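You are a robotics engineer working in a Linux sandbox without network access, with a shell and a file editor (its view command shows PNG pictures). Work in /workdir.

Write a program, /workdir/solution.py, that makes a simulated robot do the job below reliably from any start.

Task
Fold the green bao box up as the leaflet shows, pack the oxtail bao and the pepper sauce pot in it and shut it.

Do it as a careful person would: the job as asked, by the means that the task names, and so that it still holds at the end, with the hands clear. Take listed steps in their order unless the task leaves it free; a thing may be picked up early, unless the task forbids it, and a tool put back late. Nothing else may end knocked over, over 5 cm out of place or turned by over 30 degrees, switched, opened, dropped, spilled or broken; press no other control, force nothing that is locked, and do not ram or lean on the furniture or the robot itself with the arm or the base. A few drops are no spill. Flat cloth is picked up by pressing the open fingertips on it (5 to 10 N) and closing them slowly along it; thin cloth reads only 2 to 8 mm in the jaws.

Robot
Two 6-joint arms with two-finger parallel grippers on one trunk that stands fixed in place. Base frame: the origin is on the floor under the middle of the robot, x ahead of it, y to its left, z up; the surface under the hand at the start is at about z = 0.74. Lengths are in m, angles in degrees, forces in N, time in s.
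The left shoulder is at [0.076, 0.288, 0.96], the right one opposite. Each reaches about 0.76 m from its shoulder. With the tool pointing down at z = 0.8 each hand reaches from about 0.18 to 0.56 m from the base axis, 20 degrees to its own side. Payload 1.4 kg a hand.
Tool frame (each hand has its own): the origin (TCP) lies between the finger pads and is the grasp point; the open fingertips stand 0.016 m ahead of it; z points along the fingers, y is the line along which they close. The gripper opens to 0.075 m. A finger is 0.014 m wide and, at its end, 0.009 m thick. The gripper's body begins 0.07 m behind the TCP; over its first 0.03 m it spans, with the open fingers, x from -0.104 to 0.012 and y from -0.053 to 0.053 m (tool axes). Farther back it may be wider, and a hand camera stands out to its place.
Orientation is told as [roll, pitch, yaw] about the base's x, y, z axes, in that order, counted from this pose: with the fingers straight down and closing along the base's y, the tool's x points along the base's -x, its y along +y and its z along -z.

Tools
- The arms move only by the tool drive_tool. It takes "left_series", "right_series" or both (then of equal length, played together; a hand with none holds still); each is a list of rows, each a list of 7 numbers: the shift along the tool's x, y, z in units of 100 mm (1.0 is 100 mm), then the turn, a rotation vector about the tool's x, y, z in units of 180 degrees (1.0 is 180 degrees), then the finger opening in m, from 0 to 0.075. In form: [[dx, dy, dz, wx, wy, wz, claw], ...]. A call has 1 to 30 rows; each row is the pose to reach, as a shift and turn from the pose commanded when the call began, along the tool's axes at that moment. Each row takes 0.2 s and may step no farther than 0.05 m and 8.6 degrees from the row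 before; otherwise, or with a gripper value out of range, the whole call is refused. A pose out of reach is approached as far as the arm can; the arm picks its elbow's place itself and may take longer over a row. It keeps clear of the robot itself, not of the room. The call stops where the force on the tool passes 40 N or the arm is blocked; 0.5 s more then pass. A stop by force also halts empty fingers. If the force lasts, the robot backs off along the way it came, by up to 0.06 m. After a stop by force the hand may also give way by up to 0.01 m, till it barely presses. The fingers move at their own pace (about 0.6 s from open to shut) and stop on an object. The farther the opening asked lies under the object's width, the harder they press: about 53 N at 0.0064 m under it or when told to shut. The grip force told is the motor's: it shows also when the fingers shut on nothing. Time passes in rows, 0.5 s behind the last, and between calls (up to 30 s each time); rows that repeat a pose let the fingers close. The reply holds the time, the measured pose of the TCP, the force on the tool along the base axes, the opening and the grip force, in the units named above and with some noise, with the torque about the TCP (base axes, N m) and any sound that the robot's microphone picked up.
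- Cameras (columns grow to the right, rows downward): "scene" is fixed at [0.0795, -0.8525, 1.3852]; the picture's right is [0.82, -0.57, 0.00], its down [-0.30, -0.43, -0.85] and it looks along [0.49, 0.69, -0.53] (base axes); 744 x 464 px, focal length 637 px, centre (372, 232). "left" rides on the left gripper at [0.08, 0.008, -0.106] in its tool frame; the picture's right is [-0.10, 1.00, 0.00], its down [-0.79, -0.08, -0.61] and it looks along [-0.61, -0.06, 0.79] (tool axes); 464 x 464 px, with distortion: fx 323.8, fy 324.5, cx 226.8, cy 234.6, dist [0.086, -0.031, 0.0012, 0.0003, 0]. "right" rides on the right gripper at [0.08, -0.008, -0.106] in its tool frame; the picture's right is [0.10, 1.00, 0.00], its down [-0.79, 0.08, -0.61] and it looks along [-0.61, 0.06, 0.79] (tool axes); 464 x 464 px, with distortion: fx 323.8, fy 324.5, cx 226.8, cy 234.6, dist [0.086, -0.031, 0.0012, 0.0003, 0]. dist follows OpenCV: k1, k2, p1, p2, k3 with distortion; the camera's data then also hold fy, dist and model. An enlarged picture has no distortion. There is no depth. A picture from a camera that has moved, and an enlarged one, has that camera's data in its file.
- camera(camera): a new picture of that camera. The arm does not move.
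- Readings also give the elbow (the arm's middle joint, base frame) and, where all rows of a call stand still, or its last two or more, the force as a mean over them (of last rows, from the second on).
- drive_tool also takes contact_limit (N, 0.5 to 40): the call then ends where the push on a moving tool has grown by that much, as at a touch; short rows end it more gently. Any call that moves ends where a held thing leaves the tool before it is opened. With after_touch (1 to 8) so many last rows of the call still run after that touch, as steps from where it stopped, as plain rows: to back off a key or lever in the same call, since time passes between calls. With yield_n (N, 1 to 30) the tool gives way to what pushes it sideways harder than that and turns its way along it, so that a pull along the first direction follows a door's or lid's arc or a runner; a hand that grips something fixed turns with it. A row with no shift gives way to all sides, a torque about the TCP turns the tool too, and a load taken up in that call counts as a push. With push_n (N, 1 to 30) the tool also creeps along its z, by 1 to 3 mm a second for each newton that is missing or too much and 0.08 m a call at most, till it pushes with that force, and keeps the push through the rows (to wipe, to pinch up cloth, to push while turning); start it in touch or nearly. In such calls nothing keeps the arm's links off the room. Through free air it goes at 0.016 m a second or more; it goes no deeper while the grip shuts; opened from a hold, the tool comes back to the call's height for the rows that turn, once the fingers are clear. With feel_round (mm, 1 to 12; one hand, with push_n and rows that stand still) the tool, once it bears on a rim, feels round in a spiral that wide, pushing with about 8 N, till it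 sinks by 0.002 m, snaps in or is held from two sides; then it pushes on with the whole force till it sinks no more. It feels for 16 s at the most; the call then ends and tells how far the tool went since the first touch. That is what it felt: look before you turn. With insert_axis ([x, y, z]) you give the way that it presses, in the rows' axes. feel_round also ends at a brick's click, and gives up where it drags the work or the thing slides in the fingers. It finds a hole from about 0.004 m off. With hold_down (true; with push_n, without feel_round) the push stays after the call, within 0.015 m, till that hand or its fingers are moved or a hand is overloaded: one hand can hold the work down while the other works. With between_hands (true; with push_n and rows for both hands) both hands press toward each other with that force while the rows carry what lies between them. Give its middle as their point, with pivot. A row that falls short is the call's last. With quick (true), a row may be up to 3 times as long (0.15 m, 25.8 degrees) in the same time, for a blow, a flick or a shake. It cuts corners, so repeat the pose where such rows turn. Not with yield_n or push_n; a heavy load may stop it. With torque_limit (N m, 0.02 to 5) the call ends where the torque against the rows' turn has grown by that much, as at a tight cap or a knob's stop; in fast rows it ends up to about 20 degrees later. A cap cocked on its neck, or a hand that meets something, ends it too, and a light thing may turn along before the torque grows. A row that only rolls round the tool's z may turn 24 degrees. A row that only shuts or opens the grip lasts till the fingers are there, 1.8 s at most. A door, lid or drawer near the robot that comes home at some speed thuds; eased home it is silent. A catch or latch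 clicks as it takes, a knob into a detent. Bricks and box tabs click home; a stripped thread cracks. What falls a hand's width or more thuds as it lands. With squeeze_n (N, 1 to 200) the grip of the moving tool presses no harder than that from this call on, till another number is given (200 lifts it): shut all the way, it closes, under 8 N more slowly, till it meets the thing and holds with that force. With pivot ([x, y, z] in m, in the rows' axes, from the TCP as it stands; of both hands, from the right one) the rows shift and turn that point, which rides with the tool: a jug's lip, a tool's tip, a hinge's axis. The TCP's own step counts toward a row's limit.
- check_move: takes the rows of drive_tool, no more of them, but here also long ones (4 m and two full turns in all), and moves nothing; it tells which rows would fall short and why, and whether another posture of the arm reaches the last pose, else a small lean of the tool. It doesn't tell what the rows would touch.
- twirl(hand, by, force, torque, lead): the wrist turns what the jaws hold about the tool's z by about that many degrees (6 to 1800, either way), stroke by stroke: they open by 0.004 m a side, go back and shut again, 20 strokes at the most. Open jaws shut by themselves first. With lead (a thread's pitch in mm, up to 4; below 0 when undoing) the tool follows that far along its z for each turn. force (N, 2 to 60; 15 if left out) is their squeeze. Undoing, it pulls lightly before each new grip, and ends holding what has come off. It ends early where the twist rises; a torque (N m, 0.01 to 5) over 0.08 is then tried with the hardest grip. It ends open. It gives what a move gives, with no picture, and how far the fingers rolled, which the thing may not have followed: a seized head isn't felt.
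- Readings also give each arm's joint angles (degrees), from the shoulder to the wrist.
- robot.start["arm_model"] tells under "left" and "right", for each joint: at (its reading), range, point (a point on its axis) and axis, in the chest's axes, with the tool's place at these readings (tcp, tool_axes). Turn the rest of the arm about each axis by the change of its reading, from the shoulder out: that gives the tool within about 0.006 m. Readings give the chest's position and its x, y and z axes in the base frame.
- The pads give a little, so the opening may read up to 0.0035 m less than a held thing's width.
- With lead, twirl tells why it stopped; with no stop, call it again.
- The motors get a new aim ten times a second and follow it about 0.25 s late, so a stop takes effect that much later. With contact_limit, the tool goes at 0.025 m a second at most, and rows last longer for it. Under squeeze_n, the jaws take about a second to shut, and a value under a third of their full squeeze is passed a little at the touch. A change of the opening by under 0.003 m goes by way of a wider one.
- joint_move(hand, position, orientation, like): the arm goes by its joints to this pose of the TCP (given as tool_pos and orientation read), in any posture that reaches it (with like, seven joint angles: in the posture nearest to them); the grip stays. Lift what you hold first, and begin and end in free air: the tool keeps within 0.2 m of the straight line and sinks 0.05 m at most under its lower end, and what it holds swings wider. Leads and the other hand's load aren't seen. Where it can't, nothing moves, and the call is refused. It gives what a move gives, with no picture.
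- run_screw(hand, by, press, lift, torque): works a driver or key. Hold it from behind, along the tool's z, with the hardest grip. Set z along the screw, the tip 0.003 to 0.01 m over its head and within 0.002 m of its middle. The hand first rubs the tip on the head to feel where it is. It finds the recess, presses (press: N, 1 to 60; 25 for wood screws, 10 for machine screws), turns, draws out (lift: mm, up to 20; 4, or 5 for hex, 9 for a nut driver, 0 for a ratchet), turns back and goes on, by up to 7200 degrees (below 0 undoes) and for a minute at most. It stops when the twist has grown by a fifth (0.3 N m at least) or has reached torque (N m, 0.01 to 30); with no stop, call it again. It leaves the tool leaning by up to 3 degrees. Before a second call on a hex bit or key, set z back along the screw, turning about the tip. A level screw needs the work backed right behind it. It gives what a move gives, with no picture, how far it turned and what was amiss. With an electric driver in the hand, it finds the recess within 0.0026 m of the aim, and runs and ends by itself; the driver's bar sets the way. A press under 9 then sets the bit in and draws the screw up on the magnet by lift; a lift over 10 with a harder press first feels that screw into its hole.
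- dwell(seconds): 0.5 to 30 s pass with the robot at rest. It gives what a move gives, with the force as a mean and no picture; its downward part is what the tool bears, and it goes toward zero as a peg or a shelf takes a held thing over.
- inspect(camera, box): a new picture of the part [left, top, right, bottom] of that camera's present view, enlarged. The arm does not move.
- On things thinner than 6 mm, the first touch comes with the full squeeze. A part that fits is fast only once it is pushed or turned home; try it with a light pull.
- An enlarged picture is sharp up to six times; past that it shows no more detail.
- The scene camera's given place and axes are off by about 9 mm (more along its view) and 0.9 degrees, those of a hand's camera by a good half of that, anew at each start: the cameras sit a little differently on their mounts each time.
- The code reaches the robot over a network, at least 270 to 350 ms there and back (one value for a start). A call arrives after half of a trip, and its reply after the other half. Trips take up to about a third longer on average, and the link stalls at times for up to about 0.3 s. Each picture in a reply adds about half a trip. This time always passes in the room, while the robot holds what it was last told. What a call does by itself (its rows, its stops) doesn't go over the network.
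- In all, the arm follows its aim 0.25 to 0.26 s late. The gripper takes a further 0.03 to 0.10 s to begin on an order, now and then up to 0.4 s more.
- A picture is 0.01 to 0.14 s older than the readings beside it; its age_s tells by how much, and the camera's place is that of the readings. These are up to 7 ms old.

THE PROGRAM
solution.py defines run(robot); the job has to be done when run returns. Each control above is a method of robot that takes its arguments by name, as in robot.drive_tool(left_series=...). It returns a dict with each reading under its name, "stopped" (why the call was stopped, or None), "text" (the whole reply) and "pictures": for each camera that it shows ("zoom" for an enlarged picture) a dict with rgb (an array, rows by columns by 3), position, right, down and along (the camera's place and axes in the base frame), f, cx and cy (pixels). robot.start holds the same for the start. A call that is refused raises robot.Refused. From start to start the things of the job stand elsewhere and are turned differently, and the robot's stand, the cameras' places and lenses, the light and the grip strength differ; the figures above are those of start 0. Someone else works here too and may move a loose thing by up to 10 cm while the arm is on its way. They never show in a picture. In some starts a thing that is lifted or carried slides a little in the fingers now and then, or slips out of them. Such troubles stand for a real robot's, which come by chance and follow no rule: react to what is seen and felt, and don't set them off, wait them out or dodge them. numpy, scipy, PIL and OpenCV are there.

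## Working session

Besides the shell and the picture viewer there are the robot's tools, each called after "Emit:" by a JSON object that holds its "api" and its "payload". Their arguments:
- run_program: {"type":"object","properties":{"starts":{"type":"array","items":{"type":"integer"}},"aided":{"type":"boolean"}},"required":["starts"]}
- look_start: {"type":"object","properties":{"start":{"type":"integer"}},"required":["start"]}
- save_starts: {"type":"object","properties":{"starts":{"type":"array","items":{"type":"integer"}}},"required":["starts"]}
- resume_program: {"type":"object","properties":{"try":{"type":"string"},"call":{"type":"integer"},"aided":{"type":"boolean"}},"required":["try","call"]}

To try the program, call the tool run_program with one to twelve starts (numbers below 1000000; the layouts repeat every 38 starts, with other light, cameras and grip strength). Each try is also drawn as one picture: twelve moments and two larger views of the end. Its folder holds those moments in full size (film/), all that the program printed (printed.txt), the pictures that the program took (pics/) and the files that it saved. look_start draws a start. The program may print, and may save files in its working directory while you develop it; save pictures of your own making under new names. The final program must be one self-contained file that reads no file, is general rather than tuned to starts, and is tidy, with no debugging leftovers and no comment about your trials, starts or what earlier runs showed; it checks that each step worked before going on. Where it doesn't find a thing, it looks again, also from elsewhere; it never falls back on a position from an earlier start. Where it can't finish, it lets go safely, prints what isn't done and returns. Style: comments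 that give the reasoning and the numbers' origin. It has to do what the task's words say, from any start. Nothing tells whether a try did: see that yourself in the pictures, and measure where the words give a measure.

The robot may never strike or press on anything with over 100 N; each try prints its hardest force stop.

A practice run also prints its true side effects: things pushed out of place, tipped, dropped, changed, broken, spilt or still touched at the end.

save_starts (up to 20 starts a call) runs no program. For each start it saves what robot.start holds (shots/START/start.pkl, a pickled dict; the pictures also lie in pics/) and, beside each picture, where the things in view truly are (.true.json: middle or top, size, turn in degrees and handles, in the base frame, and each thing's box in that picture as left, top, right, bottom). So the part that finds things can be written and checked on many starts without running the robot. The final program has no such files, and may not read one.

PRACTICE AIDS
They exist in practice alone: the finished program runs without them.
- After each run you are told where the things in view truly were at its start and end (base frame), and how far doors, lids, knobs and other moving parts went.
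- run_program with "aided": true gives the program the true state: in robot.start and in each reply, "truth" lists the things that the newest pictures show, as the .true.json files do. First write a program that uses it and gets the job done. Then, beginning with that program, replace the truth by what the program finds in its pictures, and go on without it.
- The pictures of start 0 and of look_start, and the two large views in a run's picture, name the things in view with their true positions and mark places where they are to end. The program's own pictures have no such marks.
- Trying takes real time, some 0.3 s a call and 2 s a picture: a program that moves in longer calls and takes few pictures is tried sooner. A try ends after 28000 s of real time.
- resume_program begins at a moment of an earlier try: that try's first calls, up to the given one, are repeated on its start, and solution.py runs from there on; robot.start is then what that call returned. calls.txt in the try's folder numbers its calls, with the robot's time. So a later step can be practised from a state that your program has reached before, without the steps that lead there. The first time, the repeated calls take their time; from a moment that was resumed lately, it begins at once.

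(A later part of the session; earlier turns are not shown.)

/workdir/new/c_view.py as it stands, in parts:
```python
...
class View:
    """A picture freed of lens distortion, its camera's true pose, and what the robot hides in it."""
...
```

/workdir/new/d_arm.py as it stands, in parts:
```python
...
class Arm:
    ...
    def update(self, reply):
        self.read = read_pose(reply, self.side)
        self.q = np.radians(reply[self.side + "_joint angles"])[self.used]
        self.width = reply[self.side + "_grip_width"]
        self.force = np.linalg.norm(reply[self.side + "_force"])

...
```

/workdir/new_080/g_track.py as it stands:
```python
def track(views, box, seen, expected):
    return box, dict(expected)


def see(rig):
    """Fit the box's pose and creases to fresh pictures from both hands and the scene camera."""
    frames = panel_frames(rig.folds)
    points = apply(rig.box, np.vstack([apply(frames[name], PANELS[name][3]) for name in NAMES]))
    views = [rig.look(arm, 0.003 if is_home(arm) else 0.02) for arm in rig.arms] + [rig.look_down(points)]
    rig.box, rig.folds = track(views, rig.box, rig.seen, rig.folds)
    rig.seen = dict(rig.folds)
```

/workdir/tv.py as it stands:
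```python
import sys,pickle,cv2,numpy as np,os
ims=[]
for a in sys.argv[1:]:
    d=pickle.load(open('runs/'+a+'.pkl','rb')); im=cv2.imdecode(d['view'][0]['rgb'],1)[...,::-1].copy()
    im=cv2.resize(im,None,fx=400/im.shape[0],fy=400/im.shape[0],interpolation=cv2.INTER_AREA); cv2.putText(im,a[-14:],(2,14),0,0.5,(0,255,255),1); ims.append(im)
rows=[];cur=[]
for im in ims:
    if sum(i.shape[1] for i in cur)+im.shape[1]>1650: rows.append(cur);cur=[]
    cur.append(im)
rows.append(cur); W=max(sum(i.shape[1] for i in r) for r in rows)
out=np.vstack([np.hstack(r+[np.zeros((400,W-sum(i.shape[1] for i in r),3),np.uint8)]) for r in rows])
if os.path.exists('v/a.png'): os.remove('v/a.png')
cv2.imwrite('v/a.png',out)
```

```bash
cd /workdir; grep -n "" runs/084_start42/sum.txt | sed -n 14,52p | cut -c1-170; grep -n "tuck" runs/084_start42/log.txt | cut -c1-160 | head -20; cat tshow.py; cat new/g_track.py
```

```text
14:#94    find_blank (395,-40,16.0) 0.537
15:#98    find_blank (380,-30,15.0) 0.608
16:#137    find_blank (380,-30,15.0) 0.608
17:#137    calib med 1.153 over 6: 0 max 3.462 prior 1.429
18:#137 survey 17 (383,18,13.2) true (390,14,13.0) scene fix [0.0, 0.0]
19:#138 STAGE fold the back wall up
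20:#141   see (382,17,13.2) lbe=-0 lw=0 q78 | err 1.0 0.6
21:#141 raise_back  t=289 real=451
22:#155   see (382,18,13.1) lbe=-2 li=4 lw=24 q76 | err 0.9 0.5
23:#155 raise_back  t=327 real=506
24:#176   see (383,18,13.3) back=42 lbe=0 li=1 lw=-1 ri=1 rw=1 q71 | err 1.1 0.1
25:#176 overfold_back  t=375 real=578
26:#189   see (383,17,13.5) back=84 tuck=14 li=3 lw=1 q82 | err 2.4 0.2 TRUE tuck:-1 lw:-3
27:#189 STAGE fold the front wall up
28:#189 drag  t=414 real=633
29:#197   see (402,4,2.7) back=80 lw=-5 rw=-2 q79 | err 0.5 0.3 TRUE li:0
30:#197 overfold_front  t=437 real=669
31:#212   see (403,4,2.8) front=35 lfe=1 li=2 rfe=2 q78 | err 0.5 0.4
32:#212 overfold_front  t=472 real=719
33:#223   see (403,3,2.7) front=85 lfe=-2 li=4 rfe=-2 q83 | err 1.1 0.3 TRUE li:0 lw:-3
34:#223 STAGE fold the ears in
35:#223 fold_ears right t=504 real=772
36:#229   see (405,1,2.9) lfe=1 li=1 ri=2 q78 | err 2.8 0.3
37:#240   see (405,2,2.5) back=60 tuck=13 rbe=89 ri=0 rw=-0 q78 | err 1.7 0.4
38:#248   see (406,2,3.3) li=3 rfe=90 q71 | err 2.5 0.6
39:#254   see (407,4,3.4) tuck=4 lfe=-2 q82 | err 1.2 0.4
40:#254 fold_ears left t=576 real=941
41:#260   see (407,5,3.2) tuck=82 li=5 rbe=91 rw=-18 q67 | err 1.6 0.1 TRUE li:0 rbe:87 rw:0 7s
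42:#271   see (409,6,3.2) back=63 tuck=73 lbe=90 li=1 rbe=89 ri=-0 q69 | err 1.5 0.4 TRUE rw:0
43:#279   see (410,6,2.5) lfe=90 ri=2 rw=-17 q68 | err 1.7 0.4 TRUE rw:0
44:#285   see (411,5,2.0) tuck=76 rw=-1 q82 | err 0.8 0.5 8s
45:#285 STAGE fold and lock the side walls
46:#285 fold_side left t=660 real=1177
47:#291   see (412,7,2.0) tuck=70 rbe=90 ri=-2 rw=-19 q69 | err 2.0 0.1 TRUE rw:0
48:#302   see (411,5,1.8) lt=7 li=25 q72 | err 1.9 0.2 TRUE ri:0 rw:0
49:#311   see (413,9,1.7) lo=37 li=28 rw=-25 q63 | err 2.5 0.2 TRUE ri:0 rw:0
50:#319   see (410,8,2.2) back=88 tuck=57 lo=35 ro=-1 ri=4 rw=-6 q68 | err 2.1 0.1 TRUE ri:0 rw:0 7s
51:#328     lock_side:1489 None {'heard': 'click, click'}
52:#336   see (413,9,2.1) tuck=42 lo=91 lt=87 li=93 rfe=88 ri=1 rw=-2 q76 | err 0.9 0.4 8s
103:==   see (417,-14,-5.8) back=-3 lid=3 tuck=-6 lfe=-3 lbe=-3 lo=-2 rfe=-3 rbe=-2 ro=-2 ri=2 q70 | err 2.5 0.3
110:==   see (382,17,13.1) tuck=-1 lo=-0 li=-0 q77 | err 2.3 0.6
209:==   see (383,17,13.5) back=84 tuck=14 li=3 lw=1 q82 | err 2.4 0.2 TRUE tuck:-1 lw:-3
258:==   see (405,2,2.5) back=60 tuck=13 rbe=89 ri=0 rw=-0 q78 | err 1.7 0.4
269:==   see (407,4,3.4) tuck=4 lfe=-2 q82 | err 1.2 0.4
275:==   see (407,5,3.2) tuck=82 li=5 rbe=91 rw=-18 q67 | err 1.6 0.1 TRUE li:0 rbe:87 rw:0 7s
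285:==   see (409,6,3.2) back=63 tuck=73 lbe=90 li=1 rbe=89 ri=-0 q69 | err 1.5 0.4 TRUE rw:0
296:==   see (411,5,2.0) tuck=76 rw=-1 q82 | err 0.8 0.5 8s
303:==   see (412,7,2.0) tuck=70 rbe=90 ri=-2 rw=-19 q69 | err 2.0 0.1 TRUE rw:0
328:==   see (410,8,2.2) back=88 tuck=57 lo=35 ro=-1 ri=4 rw=-6 q68 | err 2.1 0.1 TRUE ri:0 rw:0 7s
344:==   see (413,9,2.1) tuck=42 lo=91 lt=87 li=93 rfe=88 ri=1 rw=-2 q76 | err 0.9 0.4 8s
474:==   see (409,-2,-0.6) front=90 tuck=40 q71 | err 0.8 0.4
475:== STAGE fold the lid's wings and tuck
import sys
from tv import *
from te import short
def edges_im(e,shape,colour,im):
    _,uv,n,w=e.rims(shape)
    for p in uv: cv2.circle(im,tuple(np.round(p*8).astype(int)),6,colour,-1,cv2.LINE_AA,3)
    return im
rows=[]
for name in sys.argv[1:]:
    r,k=name.split('/'); f='runs/%s_start%s/see_%s.pkl'%(*r.split('_'),k)
    d=load(f); V=[v for v in d['V'] if v.play!=0.02]
    box,folds,q=track(V,d['box'],d['seen'],d['expected'])
    E=[Evidence(v,box) for v in V]; s=to_state(box,folds); st=to_state(box,d['true_folds'])
    print(name,'scores got',[round(e.score(Shape(s))) for e in E],'true',[round(e.score(Shape(st))) for e in E],' '.join('%s=%.0f(%.0f)'%(short(n),s[SLOT[n]],st[SLOT[n]]) for n in FREE if abs((s-st)[SLOT[n]])>4), 'expected',{short(n):round(v) for n,v in d['expected'].items() if abs(v-d['seen'][n])>1})
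    ims=[]
    for e in E:
        im=draw(e.view,None,None); edges_im(e,Shape(st),(255,255,0),im); edges_im(e,Shape(s),(255,0,255),im); ims.append(im)
    r=np.hstack(ims); rows.append(np.pad(r,((0,0),(0,1672-r.shape[1]),(0,0))) if r.shape[1]<1672 else r[:,:1672])
w=max(np.flatnonzero(r.any((0,2))).max() for r in rows)
save(np.vstack(rows)[:,:w])
# ---------------------------------------------------------------- following the box in pictures
# A state is the box's x, y (mm) and heading, then the creases' angles. The 5 mm strip on top of a side
# wall is too narrow to be seen by itself, so its angle counts with the inner wall's.

FREE = [name for name in CREASES if not name.endswith("top")]
SLOT = {name: 3 + number for number, name in enumerate(FREE)}
SCANS = [{"back": range(0, 101, 7)}, {"front": range(0, 101, 7)},
         {"lid": (-15, 0, 15, 30, 45, 60, 72, 83, 94), "tuck": (0, 45, 70, 95)}]
for side_ in SIDES:
    SCANS += [{side_ + " outer": range(0, 91, 18), side_ + " inner": (0, 30, 70, 112, 150, 180)}]
    SCANS += [{side_ + part: range(0, 113, 8)} for part in (" back ear", " front ear", " wing")]


def to_state(box, folds):
    return np.array([*box[:2, 3] * 1000, heading(box)] + [
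        folds[name] + (folds[name[:-5] + "top"] if name.endswith("inner") else 0) for name in FREE])


def from_state(state):
    folds = dict(zip(FREE, state[3:]))
    for side in SIDES:
        outer = np.clip(folds[side + " outer"], -2, 91)
        curl = min(folds[side + " inner"], 180 if outer > 70 else 130)      # only the tabs hold it right round
        top = np.interp(curl, (0, 30, 112, 180), (0, 6, 39, 87))       # its share, as the wall comes to rest
        folds.update({side + " outer": outer, side + " top": top, side + " inner": curl - top})
        for ear in (side + " back ear", side + " front ear"):
            if outer > 25:         # the ears are then shut in
                folds[ear] = np.clip(folds[ear], 75 + outer / 6, 105 - outer / 6)
    return lying(*state[:2] / 1000, state[2]), folds


class Shape:
    """The card in a state: its panels' frames and its rims, in the base frame."""

    def __init__(self, state):
        box, folds = from_state(state)
        self.frames = box @ np.array(list(panel_frames(folds).values()))
        turns, shifts = self.frames[RIMS.panel, :3, :3], self.frames[RIMS.panel, :3, 3]
        self.point = np.einsum("nij,nj->ni", turns, RIMS.point) + shifts
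        self.along, self.normal = np.einsum("nij,nj->ni", turns, RIMS.along), turns[:, :, 2]
        # A cut edge always shows, a crease only as far as it is bent.
        self.shows = np.r_[1, np.clip(np.abs([folds[name] for name in CREASES]) / 90, 0, 0.6)][RIMS.crease]

    def facing(self, eye):
        """The rims of the faces that are turned to an eye."""
        return self.point + CARD / 2 * np.sign(((eye - self.point) * self.normal).sum(1))[:, None] * self.normal

    def in_sight(self, eye):
        """Which rim points no panel hides from an eye."""
        flat = (np.vstack([self.point, eye]) - self.frames[:, None, :3, 3]) @ self.frames[:, :3, :3]
        panel, rim = np.nonzero(flat[:, :-1, 2] * np.sign(flat[:, -1:, 2]) < -0.001)
        point, eye = flat[panel, rim], flat[panel, -1]
        pierced = point + (eye - point) * point[:, 2:] / (point[:, 2:] - eye[:, 2:])
        return np.bincount(rim[panel_at(pierced) == panel], minlength=len(self.point)) == 0


class Evidence:
    """What a view says of a shape: where there is card, and where there are edges of each direction."""

    def __init__(self, view, box):
        self.view, self.eye, self.told = view, view.camera[:3, 3], view.camera
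        self.mm = 1000 * np.linalg.norm(self.eye - box[:3, 3]) / view.f[0]       # a pixel's size at the box
        self.card = cv2.resize(np.where(view.blocked, 0, 2 * view.card - 1).astype(np.float32),
                               None, fx=0.5, fy=0.5, interpolation=cv2.INTER_AREA)
        self.logs = cv2.GaussianBlur(np.log(view.rgb + 15), (0, 0), 0.7)
        down, right = np.gradient(self.logs, axis=(0, 1))
        slopes = [np.linalg.norm(right * np.cos(a) + down * np.sin(a), axis=2) for a in np.arange(8) * np.pi / 8]
        self.edges = []
        for k in range(8):       # grain and shadows change by under 0.04 a pixel
            edge = np.clip((slopes[k] - 1.2 * slopes[k - 4] - 0.03) / 0.08, 0, 1) * ~view.blocked
            self.edges.append(cv2.GaussianBlur(cv2.dilate(edge, np.ones((5, 5))), (0, 0), 1.5))
        self.edges = np.array(self.edges)

    def rims(self, shape):
        """Of the rim points that this view shows: their numbers, pixels, normals and weights in mm."""
        uv = self.view.pixels(shape.point)
        normals, length = image_normals(uv, self.view.pixels(shape.point + shape.along))
        shown = shape.in_sight(self.eye) & (sample(self.view.blocked, uv[None], 1.0)[0] == 0) & (shape.shows > 0.1)
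        weight = np.minimum(length * self.mm, 8) * shape.shows
        return np.flatnonzero(shown), uv[shown], normals[shown], weight[shown]

    def area(self, shape, green=1.0):
        """The mm2 of green that a shape covers, at the given worth, less the mm2 of all else."""
        def cells(frame, outline):
            return ((self.view.pixels(apply(frame, outline)) - 0.5) * 8).astype(np.int32)

        mask = np.zeros(self.card.shape, np.uint8)
        for frame, (*_, outline) in zip(shape.frames, PANELS.values()):
            cv2.fillPoly(mask, [cells(frame, outline)], 1, shift=4)
        lid = shape.frames[NAMES.index("lid")]
        if apply(inv(lid), self.eye)[2] < 0:       # its outside is printed in other colours
            cv2.fillPoly(mask, [cells(lid, PANELS["lid"][3])], 0, shift=4)
        return np.minimum(self.card[mask > 0], green).sum() * (2 * self.mm) ** 2

    def score(self, shape):
        """In mm of rim: an edge that is there gains 0.7, one that is not loses 0.3.

        Green counts for little, since a glossy table mirrors the card.
        """
        shown, uv, normals, weight = self.rims(shape)
        a, b = cKDTree(uv).query_pairs(6, output_type="ndarray").T       # rims on one line share its edge
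        along = np.abs((normals[a, ::-1] * [1, -1] * (uv[b] - uv[a])).sum(1)) * self.mm
        twins = (np.abs((normals[a] * normals[b]).sum(1)) > 0.9) & (along < (weight / shape.shows[shown])[a] / 2)
        weight = weight / (1 + np.bincount(np.r_[a[twins], b[twins]], minlength=len(uv)))
        direction = np.round(np.arctan2(normals[:, 1], normals[:, 0]) * 8 / np.pi).astype(int) % 8
        column, row = np.round(uv).astype(int).T
        return weight @ (self.edges[direction, row, column] - 0.3) + self.area(shape, 0.15) / 10


def refine(evidence, state, reaches=(7, 4, 2.5)):
    """Gauss-Newton from the rims to the nearest edges; each camera may turn within its play.

    Gives the state and the share of the visible rim that lies on an edge.
    """
    spread = np.r_[5, 5, 3, [8] * len(FREE), np.repeat([e.view.play for e in evidence], 3)]
    x = first = np.r_[state, np.zeros(3 * len(evidence))]
    count = len(state)

    def pixels(x):
        shape = Shape(x[:count])
        return [e.view.pixels(shape.facing(e.eye), e.told @ pose(rot(turn)))
                for e, turn in zip(evidence, x[count:].reshape(-1, 3))]

    for reach in reaches:
        now, shape, rows = pixels(x), Shape(x[:count]), []
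        nudged = [pixels(x + step) for step in np.diag(spread / 50)]
        for k, e in enumerate(evidence):
            shown, _, normals, weight = e.rims(shape)
            if len(shown):
                uv = now[k][shown]
                offset, step = find_edges(e.view, uv, normals, reach, lambda line: np.linalg.norm(
                    sample(e.logs, line + normals[:, None]) - sample(e.logs, line - normals[:, None]), axis=2))
                slopes = np.array([((other[k][shown] - uv) * normals).sum(1) * 50 for other in nudged]).T
                rows.append(np.c_[slopes, offset, weight, np.clip((step - 0.06) / 0.15, 0, 1)])
        if not rows:
            return state, 0.0
        rows = np.vstack(rows)
        J, (offset, weight, strength), change = rows[:, :-3], rows[:, -3:].T, np.zeros(len(x))
        for _ in range(6):       # 10 mm of rim count as one measurement, good to a pixel
            w = weight / 10 * strength / (1 + ((offset - J @ change) / (reach / 3)) ** 2)
            change = np.linalg.solve((J.T * w) @ J + np.eye(len(x)), (J.T * w) @ offset - (x - first) / spread)
        x = x + change * spread
    for e, turn in zip(evidence, x[count:].reshape(-1, 3)):
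        e.view.camera = e.told @ pose(rot(turn))
    return x[:count], np.average(strength * (np.abs(offset - J @ change) < 1.5), weights=weight)


def track(views, box, seen, expected):
    """The box's pose and creases that explain the views best, and how well they do (0 to 1)."""
    evidence = [Evidence(view, box) for view in views]
    guesses = np.array([to_state(box, expected), to_state(box, seen)])

    def score(state):       # a crease leaves both of its guesses only for good reasons
        shape, off = Shape(state), np.abs(state - guesses)[:, 3:]
        doubt = np.minimum(np.minimum(off[0], off[1] + 3), 30 + 0.2 * off[0]).sum()
        return sum(e.score(shape) for e in evidence) - 1.5 * doubt

    def overlap(state):     # coarse, but it leads to a box that has been moved far
        return sum(e.area(Shape(state)) for e in evidence)

    def climb(state, slots, sizes, score=score):
        best = score(state)
        for size in sizes:
            for _ in range(8):
                before = best
                for step in np.eye(len(state))[slots] * np.r_[1, 1, 0.5, [1] * len(FREE)] * size:
                    for trial in (state + step, state - step):
                        value = score(trial)
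                        if value > best:
                            best, state = value, trial
                            break
                if best == before:
                    break
        return state

    starts = [*guesses, *(climb(guess, [0, 1, 2], (40, 15, 6), overlap) for guess in guesses)]
    state = max((climb(start, [0, 1, 2], (12, 4)) for start in starts), key=score)
    for _ in range(3):
        before = state
        for scan in SCANS:
            slots = [SLOT[name] for name in scan]
            trials = np.tile(state, (np.prod([len(angles) for angles in scan.values()]), 1))
            trials[:, slots] = list(product(*scan.values()))
            state = max([climb(start, slots, (4,)) for start in (state, max(trials, key=score))], key=score)
        state, quality = refine(evidence, climb(state, [0, 1, 2], (4,)))
        if np.abs(state - before).max() < 10:
            break
    return *from_state(state), quality


def see(rig):
    """Fit the box's pose and creases to fresh pictures from the scene camera and the hands that are free."""
    free = [arm for arm in rig.arms if is_home(arm)]
    frames = panel_frames(rig.folds)
    points = apply(rig.box, np.vstack([apply(frames[name], PANELS[name][3]) for name in NAMES]))
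    views = [rig.look(arm, 0.003) for arm in free] + [rig.look_down(points)]
    box, folds, quality = track(views, rig.box, rig.seen, rig.folds)
    if quality < 0.6 or gap(box, rig.box)[0] > 0.04:       # a good fit has 0.7 to 0.95 of its rim on edges
        for arm in free:
            rig.settle({arm: pose(None, 0.07 * UP) @ beside(arm)})
            views.append(rig.look(arm))
            home(rig, arm)
        box, folds, quality = track(views + [rig.look_down()], box, rig.seen, rig.folds)
        if quality < 0.4:
            raise Failure("the box was not recognised")
    strayed = (np.array(gap(box, rig.box)) > (0.02, 7)).any()
    rig.box, rig.folds, rig.seen = box, folds, dict(folds)
    if strayed and len(free) < 2:
        raise Stopped("the box has moved under the hand that holds it")
```

```bash
cd /workdir; git status 2>/dev/null | head -2; cp tv.py tvi.py; ls new_08*/; ls *.py | tr '\n' ' '; grep -ln "from tv import" *.py; head -30 te.py; head -30 tp.py; ls -la __pycache__ | head -20
```

```text
new_080/:
a_base.py
b_model.py
c_view.py
d_arm.py
e_hands.py
f_survey.py
g_track.py
h_place.py
i_walls.py
j_sides.py
k_items.py
l_lid.py
m_run.py

new_081/:
a_base.py
b_model.py
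c_view.py
d_arm.py
e_hands.py
f_survey.py
g_track.py
h_place.py
i_walls.py
j_sides.py
k_items.py
l_lid.py
m_run.py

new_082/:
a_base.py
b_model.py
c_view.py
d_arm.py
e_hands.py
f_survey.py
g_track.py
h_place.py
i_walls.py
j_sides.py
k_items.py
l_lid.py
m_run.py

new_083/:
a_base.py
b_model.py
c_view.py
d_arm.py
e_hands.py
f_survey.py
g_track.py
h_place.py
i_walls.py
j_sides.py
k_items.py
l_lid.py
m_run.py
body.py brief.py build.py clear.py dry.py dry1.py dry2.py e1.py e2.py e3.py ed.py errmodel.py fitcal.py geo1.py jumps.py lag.py layouts.py lib.py mk.py offline.py plan1.py plan2.py plan3.py plan4.py plan5.py plan6.py plan7.py plan8.py plan9.py reach.py rect.py solution.py t1.py t_again.py t_lid.py t_opt.py t_over.py t_over2.py t_pack.py tables.py tchroma.py te.py ti.py ti2.py tile.py tips.py tp.py tq.py tshow.py tv.py tvi.py tchroma.py
te.py
tshow.py
"""Evaluate the tracker on saved looks: te.py pattern [every] [part/parts]"""
import sys,os
os.environ['OMP_NUM_THREADS']=os.environ['OPENBLAS_NUM_THREADS']='1'
from tv import *
cv2.setNumThreads(1)
def short(n): return ''.join(w[0] for w in n.split()) if n not in ('lid', 'tuck', 'back', 'front') else n
def one(f,noscene=False):
    d=load(f); V=[v for v in d['V'] if v.play!=0.02]
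    if noscene: V=V[:-1]
    t=time.process_time(); box,folds,q=track(V,d['box'],d['seen'],d['expected']); t=time.process_time()-t
    s,st=to_state(box,folds),to_state(d['true_box'],d['true_folds']); e=s-st
    bad=' '.join('%s=%.0f(%.0f)%s'%(short(n),s[SLOT[n]],st[SLOT[n]],'' if n in d['fresh'] else '?') for n in FREE if abs(e[SLOT[n]])>3.5)
    return '%s %-18s v%d %.1fs q%.2f  %5.1f %5.1f %4.1f  %s'%(f[5:-4].replace('start','').replace('see_',''),d['step'][:18],len(V),t,q,*e[:3],bad),e,q
if __name__=='__main__':
    fs=sorted(f for p in sys.argv[1].split(',') for f in glob.glob('runs/'+p+'.pkl'))[::int(sys.argv[2]) if sys.argv[2:] else 1]
    from multiprocessing import Pool
    with Pool(2) as p:
        E=[]
        for line,e,q in p.imap(one,fs):
            if np.abs(e[3:]).max()>5 or np.abs(e[:2]).max()>3.5 or abs(e[2])>1 or q<0.65: print(line,flush=True)
            E.append(e)
    E=np.abs(E); print('median',np.median(E,0).round(1)); print('95%',np.percentile(E,95,0).round(1))
"""tracker variants on hard cases: tp.py 'old=>new;;old=>new' ..."""
import sys,os,re
os.environ['OMP_NUM_THREADS']=os.environ['OPENBLAS_NUM_THREADS']='1'
import glob,pickle,time,numpy as np,cv2
cv2.setNumThreads(1)
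HARD='080_14/146 080_14/310 080_16/314 080_5/318 078_17/369 078_17/412 078_17/430 078_2/210 078_2/391 080_3/356 080_5/326 080_5/357 077_12/320'.split()
FS=['runs/%s_start%s/see_%s.pkl'%(*n.split('/')[0].split('_'),n.split('/')[1]) for n in HARD]
ALL=sorted(f for p in os.environ.get('PAT','07[78]_*/see_*,080_*/see_*').split(',') for f in glob.glob('runs/'+p+'.pkl'))
FS=(FS if not os.environ.get('PAT') else [])+[f for f in ALL[::int(os.environ.get('EVERY',12))] if f not in FS]
def short(n): return ''.join(w[0] for w in n.split()) if n not in ('lid', 'tuck', 'back', 'front') else n
def build(v):
    src='\n'.join(open(glob.glob('new/%s_*.py'%k)[0]).read() for k in 'abcdeg')
    for pair in filter(None,v.split(';;')):
        a,b=pair.split('=>'); assert a in src,a; src=src.replace(a,b)
    G={}; exec(src,G); return G
def one(f):
    d=pickle.load(open(f,'rb')); V=[]
    for p,cam,hulls,play in d['views']:
        p=dict(p); p['rgb']=cv2.imdecode(p['rgb'],1)
        if play!=0.02: V.append(G['View'](p,cam,hulls,play))
    if os.environ.get('SHIFT'):
        r=np.random.RandomState(len(f)+int(f[-7:-4])); a=r.uniform(0,6.28); b=d['box']
        d['box']=G['lying'](b[0,3]+0.1*np.cos(a),b[1,3]+0.1*np.sin(a),G['heading'](b)+r.uniform(-15,15))
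    t=time.process_time(); box,folds,q=G['track'](V,d['box'],d['seen'],d['expected']); t=time.process_time()-t
    s,st=G['to_state'](box,folds),G['to_state'](d['true_box'],d['true_folds']); e=s-st; SLOT=G['SLOT']
    bad=' '.join('%s=%.0f(%.0f)%s'%(short(n),s[SLOT[n]],st[SLOT[n]],'' if n in d['fresh'] else '?') for n in SLOT if abs(e[SLOT[n]])>5)
    return '%s %-14s v%d %.1fs q%.2f %4.1f %4.1f %4.1f %s'%(f[5:-4].replace('start','').replace('see_',''),d['step'][:14],len(V),t,q,*e[:3],bad),e,q
from multiprocessing import Pool
for v in sys.argv[1:]:
    G=build(v); print('=====',v); E=[]ls: cannot access '__pycache__': No such file or directory
```

```bash
cd /workdir; cat > tv.py <<'E'
import glob,pickle,time,os,numpy as np,cv2
G={}
for f in sorted(glob.glob('/workdir/new/?_*.py')): exec(compile(open(f).read(),f,'exec'),G)
globals().update({k:v for k,v in G.items() if not k.startswith('__')})
def load(f):
    d=pickle.load(open(f,'rb')); d['V']=[]
    for p,cam,hulls,play in d['views']:
        p=dict(p); p['rgb']=cv2.imdecode(p['rgb'],1); d['V'].append(View(p,cam,hulls,play))
    return d
def draw(v,*a):
    im=np.clip(v.rgb,0,255).astype(np.uint8)[...,::-1].copy(); im[v.blocked]=im[v.blocked]//2+np.uint8([40,0,0]); return im
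def save(im):
    if os.path.exists('v/a.png'): os.remove('v/a.png')
    cv2.imwrite('v/a.png',im)
E
python3 tshow.py 084_42/189 084_42/260 084_42/336 084_42/463; sed -n 1,13p runs/084_start42/sum.txt
```

```text
084_42/189 scores got [1335, 1800, 910] true [1370, 1814, 913] tuck=14(-1) lw=1(-3) expected {'back': 84}
084_42/260 scores got [1735, 566] true [1782, 267] tuck=82(-1) li=6(-0) rbe=91(87) rw=-18(0) expected {}
084_42/336 scores got [888, 1545, 682] true [880, 1582, 658] tuck=42(-1) expected {'lo': 90, 'li': 90, 'lt': 90}
084_42/463 scores got [542, 502, 26] true [538, 538, 14] tuck=40(-1) expected {'front': 89}
#0 STAGE get ready
#2    find_blank (415,-50,-4.0) 0.596
#6    find_blank (415,-45,-7.0) 0.677
#45    find_blank (415,-45,-7.0) 0.662
#45    calib med 1.113 over 6: 0 max 3.212 prior 1.414
#45 survey 17 (419,-14,-5.8) true (426,-18,-6.0) scene fix [0.0, 0.0]
#46   item bao (96,399,56.0) 0.21 true None
#51   item bao (396,350,96.0) 0.524 true (398,347,-73.8)
#54   item bao (393,347,108.0) 0.512 true (398,347,-73.8)
#65   item sauce pot (546,-434,0.0) 0.916 true (545,-410,-18.8)
#84   see (417,-14,-5.8) back=-3 lid=3 tuck=-6 lfe=-3 lbe=-3 lo=-2 rfe=-3 rbe=-2 ro=-2 ri=2 q70 | err 2.5 0.3
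#84 drag  t=153 real=249
#92   see (382,17,13.1) tuck=-1 lo=-0 li=-0 q77 | err 2.3 0.6
```

View /workdir/v/a.png

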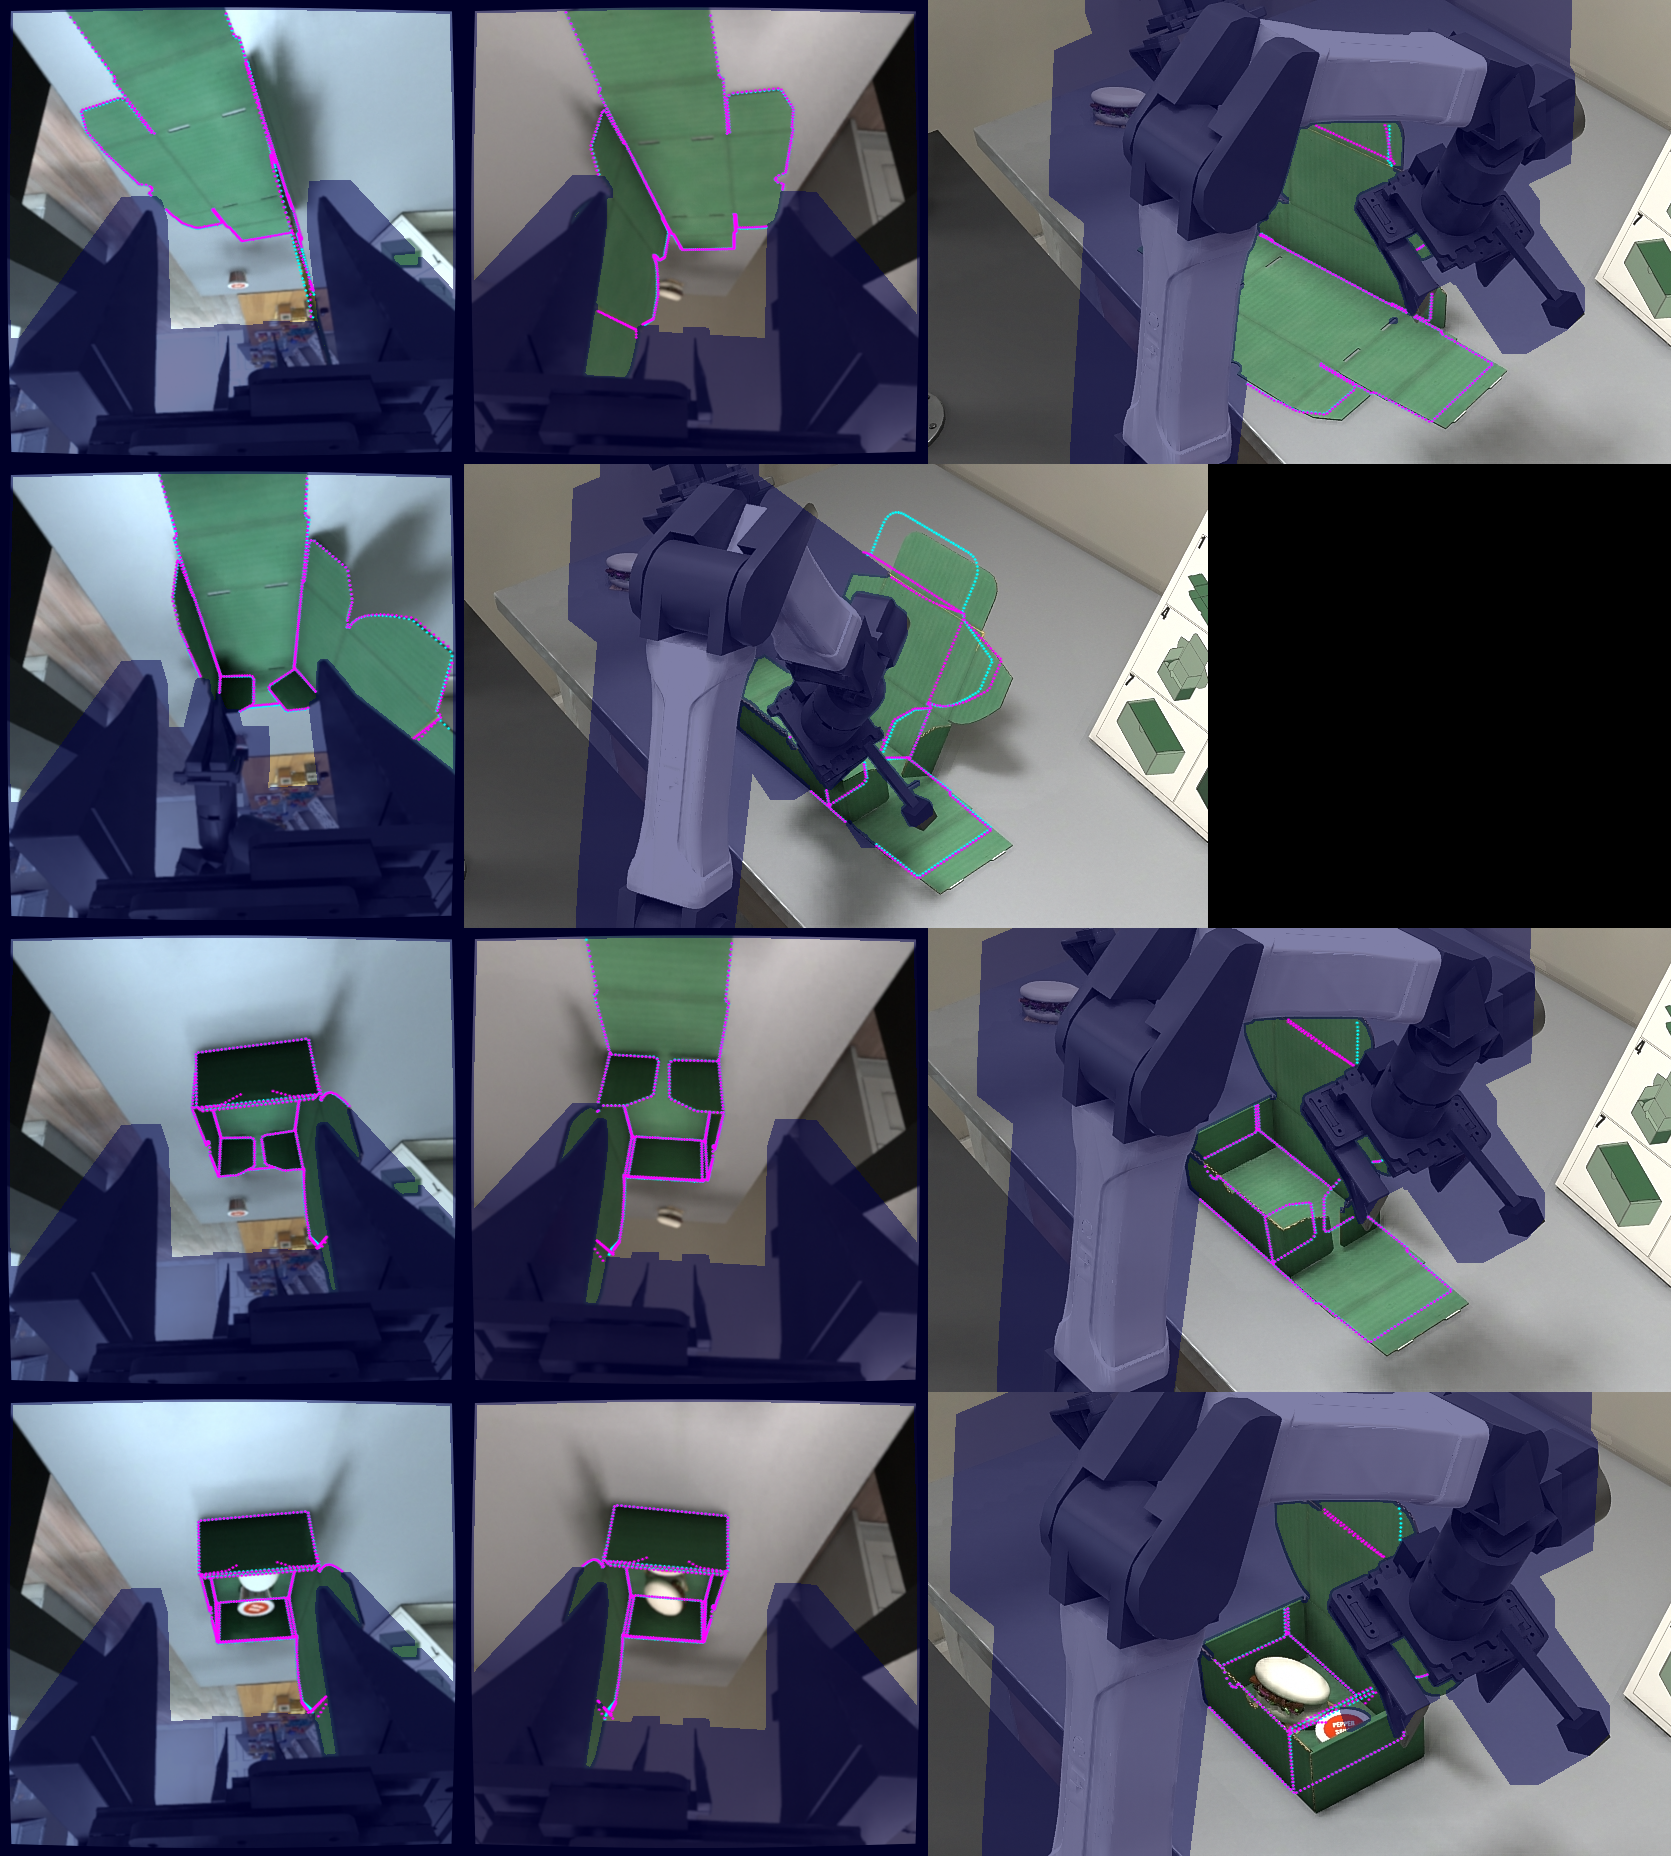

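```bash
cd /workdir; grep -n "find_blank\|fit_camera" runs/084_start42/log.txt | cut -c1-100 | sed -n '1,6p;20,32p;42,60p'; ls runs/084_start42/pics | head -12; ls runs/084_start42/pics | grep "zoom.png" | head -4; for r in runs/08[0-4]_*; do echo -n "$r "; grep -A1 "find_blank" $r/log.txt | grep -v "^--" | sed 's/==//; s/ *find_blank ([^)]*)/b/; s/ *fit_camera \([0-9]*\).*/c\1/' | grep "^b\|^c" | tr '\n' ' '; echo; done
```

```text
5:==    find_blank (415,-50,-4.0) 0.596
7:   find_blank (435,-25,-4.0) 0.919
9:==    find_blank (415,-45,-7.0) 0.677
10:   fit_camera 51 [0.034, 1.667]
12:   find_blank (435,-30,-4.0) 0.934
13:   fit_camera 189 [0.022, 2.611]
45:   fit_camera 112 [0.007, 0.884]
47:   fit_camera 121 [0.003, 0.591]
49:   fit_camera 154 [0.008, 1.076]
51:   fit_camera 81 [0.002, 0.563]
53:   fit_camera 57 [0.005, 0.542]
55:==    find_blank (415,-45,-7.0) 0.662
56:   fit_camera 48 [0.036, 1.641]
112:==    find_blank (395,-40,16.0) 0.537
114:   find_blank (385,20,12.0) 0.959
116:==    find_blank (380,-30,15.0) 0.608
117:   fit_camera 39 [0.076, 0.639]
119:   fit_camera 79 [0.005, 1.137]
121:   fit_camera 125 [0.006, 0.885]
142:   fit_camera 121 [0.004, 1.087]
144:   fit_camera 141 [0.003, 1.141]
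146:   fit_camera 160 [0.004, 1.272]
148:   fit_camera 147 [0.005, 1.19]
150:   fit_camera 93 [0.003, 1.361]
152:   fit_camera 86 [0.004, 1.176]
154:   fit_camera 293 [0.006, 1.269]
156:==    find_blank (380,-30,15.0) 0.608
157:   fit_camera 39 [0.064, 0.586]
000_left.json
000_left.png
000_right.json
000_right.png
000_scene.json
000_scene.png
002_scene.json
002_scene.png
004_left.json
004_left.png
007_zoom.json
007_zoom.png
007_zoom.png
056_zoom.png
104_zoom.png
114_zoom.png
runs/080_start14 b 0.968 b 0.966 c439 b 0.959 c214 b 0.894 c211 b 0.966 c439 b 0.952 b 0.951 c439 b 0.951 c439 
runs/080_start16 b 0.944 b 0.946 c436 b 0.965 c170 b 0.969 c174 b 0.946 c436 b 0.938 b 0.942 c409 b 0.942 c409 
runs/080_start3 b 0.918 b 0.936 c438 b 0.896 c240 b 0.841 c199 b 0.936 c436 b 0.939 b 0.938 c438 b 0.937 c438 
runs/080_start5 b 0.964 b 0.964 c434 b 0.939 c234 b 0.916 c211 b 0.964 c434 b 0.952 b 0.952 c438 b 0.952 c437 
runs/081_start1 b 0.959 b 0.957 c439 b 0.874 c286 b 0.967 c246 b 0.957 c439 b 0.953 b 0.958 c439 b 0.958 c439 
runs/081_start4 b 0.941 b 0.944 c439 b 0.908 c178 b 0.928 c212 b 0.944 c439 b 0.934 b 0.937 c433 b 0.938 c433 
runs/081_start6 b 0.971 b 0.971 c439 b 0.874 c234 b 0.938 c246 b 0.971 c439 b 0.937 b 0.938 c438 b 0.937 c439 
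runs/081_start9 b 0.951 b 0.95 c439 b 0.815 c192 b 0.941 c256 b 0.949 c438 b 0.953 b 0.955 c435 b 0.955 c436 
runs/082_start10 b 0.925 b 0.919 c438 b 0.971 c198 b 0.972 c190 b 0.918 c438 b 0.941 b 0.94 c439 b 0.941 c439 
runs/082_start15 b 0.947 b 0.947 c438 b 0.943 c243 b 0.918 c264 b 0.947 c438 b 0.932 b 0.937 c437 b 0.937 c435 
runs/082_start18 b 0.953 b 0.956 c438 b 0.938 c211 b 0.956 c253 b 0.956 c438 b 0.944 b 0.944 c439 b 0.944 c439 
runs/082_start19 b 0.926 b 0.93 c438 b 0.959 c226 b 0.798 c191 b 0.931 c438 b 0.948 b 0.948 c437 b 0.948 c437 
runs/083_start38 b 0.925 b 0.926 c435 b 0.95 c248 b 0.954 c246 b 0.927 c433 b 0.945 b 0.945 c439 b 0.945 c439 
runs/083_start40 b 0.91 b 0.906 c438 b 0.951 c190 b 0.903 c178 b 0.906 c439 
runs/083_start41 b 0.95 b 0.949 c438 b 0.939 c222 b 0.848 c194 b 0.949 c437 b 0.928 b 0.93 c439 b 0.929 c439 
runs/083_start43 b 0.962 b 0.967 c439 b 0.933 c221 b 0.919 c198 b 0.966 c438 b 0.967 b 0.969 c439 b 0.969 c438 
runs/083_start45 b 0.94 b 0.939 c439 b 0.915 c142 b 0.909 c164 b 0.939 c439 b 0.956 b 0.955 c437 b 0.956 c438 
runs/083_start46 b 0.912 b 0.909 c439 b 0.936 c239 b 0.946 c228 b 0.909 c439 b 0.932 b 0.931 c439 b 0.93 c439 
runs/083_start49 b 0.934 b 0.933 c438 b 0.957 c190 b 0.856 c164 b 0.933 c437 b 0.944 b 0.945 c438 b 0.945 c437 
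runs/083_start50 b 0.929 b 0.934 c434 b 0.949 c183 b 0.867 c174 b 0.934 c434 b 0.907 b 0.936 c439 b 0.936 c439 
runs/084_start39 b 0.907 b 0.921 c437 b 0.888 c257 b 0.952 c248 b 0.922 c437 b 0.918 b 0.942 c439 b 0.942 c439 
runs/084_start42 b 0.596 b 0.919 b 0.677 c51 b 0.934 c189 b 0.887 c219 b 0.662 c48 b 0.537 b 0.959 b 0.608 c39 b 0.608 c39 
runs/084_start44 b 0.936 b 0.938 c439 b 0.879 c222 b 0.935 c260 b 0.938 c439 b 0.927 b 0.935 c439 b 0.934 c439 
runs/084_start47 b 0.946 b 0.946 c438 b 0.816 c193 b 0.912 c254 b 0.947 c439 b 0.934 b 0.935 c436 b 0.935 c437 
runs/084_start51 b 0.956 b 0.954 c280 b 0.963 c182 b 0.966 c202 b 0.954 c281 b 0.968 b 0.952 c250 b 0.952 c242 
runs/084_start55 b 0.939 b 0.944 c439 b 0.893 c218 b 0.937 c221 b 0.944 c438 b 0.927 b 0.931 c435 b 0.931 c435 
runs/084_start78 b 0.923 b 0.919 c437 b 0.867 c184 b 0.955 c180 b 0.919 c437 b 0.957 b 0.958 c439 b 0.958 c438 
runs/084_start84 b 0.933 b 0.935 c439 b 0.909 c220 b 0.939 c244 b 0.934 c438 b 0.931 b 0.928 c439 b 0.928 c439 
```

```bash
cd /workdir; python3 - <<'E'
import cv2,numpy as np,os
ims=[cv2.imread(f) for f in ('runs/084_start42/pics/002_scene.png','runs/084_start42/pics/007_zoom.png')]
ims=[cv2.resize(i,None,fx=440/i.shape[0],fy=440/i.shape[0]) for i in ims]
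os.remove('v/a.png'); cv2.imwrite('v/a.png',np.hstack(ims))
import json,glob
for r in sorted(glob.glob('runs/08[2-4]_*'))+sorted(glob.glob('shots/*')):
    d=json.load(open(r+'/pics/000_scene.json')); print(r[-12:],np.round(d['position'],2),np.round(d['along'],2),end=' | ')
E
```

```text
/082_start10 [ 0.16 -0.33  1.84] [ 0.29  0.25 -0.92] | /082_start15 [ 0.03 -0.14  1.81] [ 0.39  0.11 -0.91] | /082_start18 [ 0.23 -0.    1.83] [ 0.16  0.09 -0.98] | /082_start19 [ 0.19 -0.1   1.84] [ 0.26  0.03 -0.96] | /083_start38 [ 0.2  -0.11  1.85] [ 0.19  0.   -0.98] | /083_start40 [-0.03 -0.05  1.79] [ 0.28  0.1  -0.95] | /083_start41 [ 0.26 -0.09  1.85] [ 0.2   0.01 -0.98] | /083_start43 [-0.01  0.22  2.17] [ 0.35 -0.13 -0.93] | /083_start45 [ 0.16 -0.05  1.81] [ 0.25  0.02 -0.97] | /083_start46 [ 0.16 -0.27  1.82] [ 0.34  0.19 -0.92] | /083_start49 [ 0.22 -0.65  1.66] [ 0.36  0.53 -0.77] | /083_start50 [0.03 0.08 1.86] [ 0.33 -0.05 -0.94] | /084_start39 [-0.04  0.08  2.19] [ 0.3  -0.05 -0.95] | /084_start42 [-0.15 -0.92  1.69] [ 0.5   0.63 -0.6 ] | /084_start44 [ 0.14 -0.06  1.88] [ 0.17  0.12 -0.98] | /084_start47 [ 0.06 -0.01  1.84] [ 0.36  0.04 -0.93] | /084_start51 [ 0.17 -0.72  1.43] [ 0.38  0.7  -0.6 ] | /084_start55 [ 0.04 -0.17  2.18] [ 0.26  0.1  -0.96] | /084_start78 [-0.03  0.22  1.86] [ 0.35 -0.11 -0.93] | /084_start84 [0.07 0.39 2.2 ] [ 0.3 -0.3 -0.9] | shots/0 [ 0.08 -0.85  1.39] [ 0.49  0.69 -0.53] | shots/1 [0.05 0.39 2.14] [ 0.24 -0.32 -0.92] | shots/10 [ 0.16 -0.33  1.84] [ 0.29  0.25 -0.92] | shots/11 [ 0.24 -0.65  1.66] [ 0.34  0.54 -0.77] | shots/12 [ 0.07 -1.1   1.59] [ 0.24  0.79 -0.57] | shots/13 [ 0.26 -0.    1.87] [ 0.15  0.03 -0.99] | shots/14 [ 0.21 -0.04  1.85] [ 0.2   0.   -0.98] | shots/15 [ 0.03 -0.14  1.81] [ 0.39  0.11 -0.91] | shots/16 [ 0.23 -0.76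  1.5 ] [ 0.25  0.68 -0.68] | shots/17 [0.15 0.26 1.85] [ 0.37 -0.28 -0.89] | shots/18 [ 0.23 -0.    1.83] [ 0.16  0.09 -0.98] | shots/19 [ 0.19 -0.1   1.84] [ 0.26  0.03 -0.96] | shots/2 [0.03 0.01 1.82] [ 0.38 -0.   -0.93] | shots/3 [ 0.25 -0.27  1.82] [ 0.22  0.19 -0.96] | shots/38 [ 0.2  -0.11  1.85] [ 0.19  0.   -0.98] | shots/39 [-0.04  0.08  2.19] [ 0.3  -0.05 -0.95] | shots/4 [ 0.1  -0.07  1.83] [ 0.31  0.06 -0.95] | shots/40 [-0.03 -0.05  1.79] [ 0.28  0.1  -0.95] | shots/41 [ 0.26 -0.09  1.85] [ 0.2   0.01 -0.98] | shots/5 [ 0.21 -0.02  1.87] [ 0.23  0.03 -0.97] | shots/6 [ 0.1  -0.19  1.84] [ 0.25  0.26 -0.93] | shots/7 [ 0.2  -0.32  1.82] [ 0.24  0.2  -0.95] | shots/8 [ 0.25 -0.18  1.86] [ 0.24  0.03 -0.97] | shots/9 [ 0.09 -0.02  1.85] [ 0.33  0.04 -0.94] | 
```

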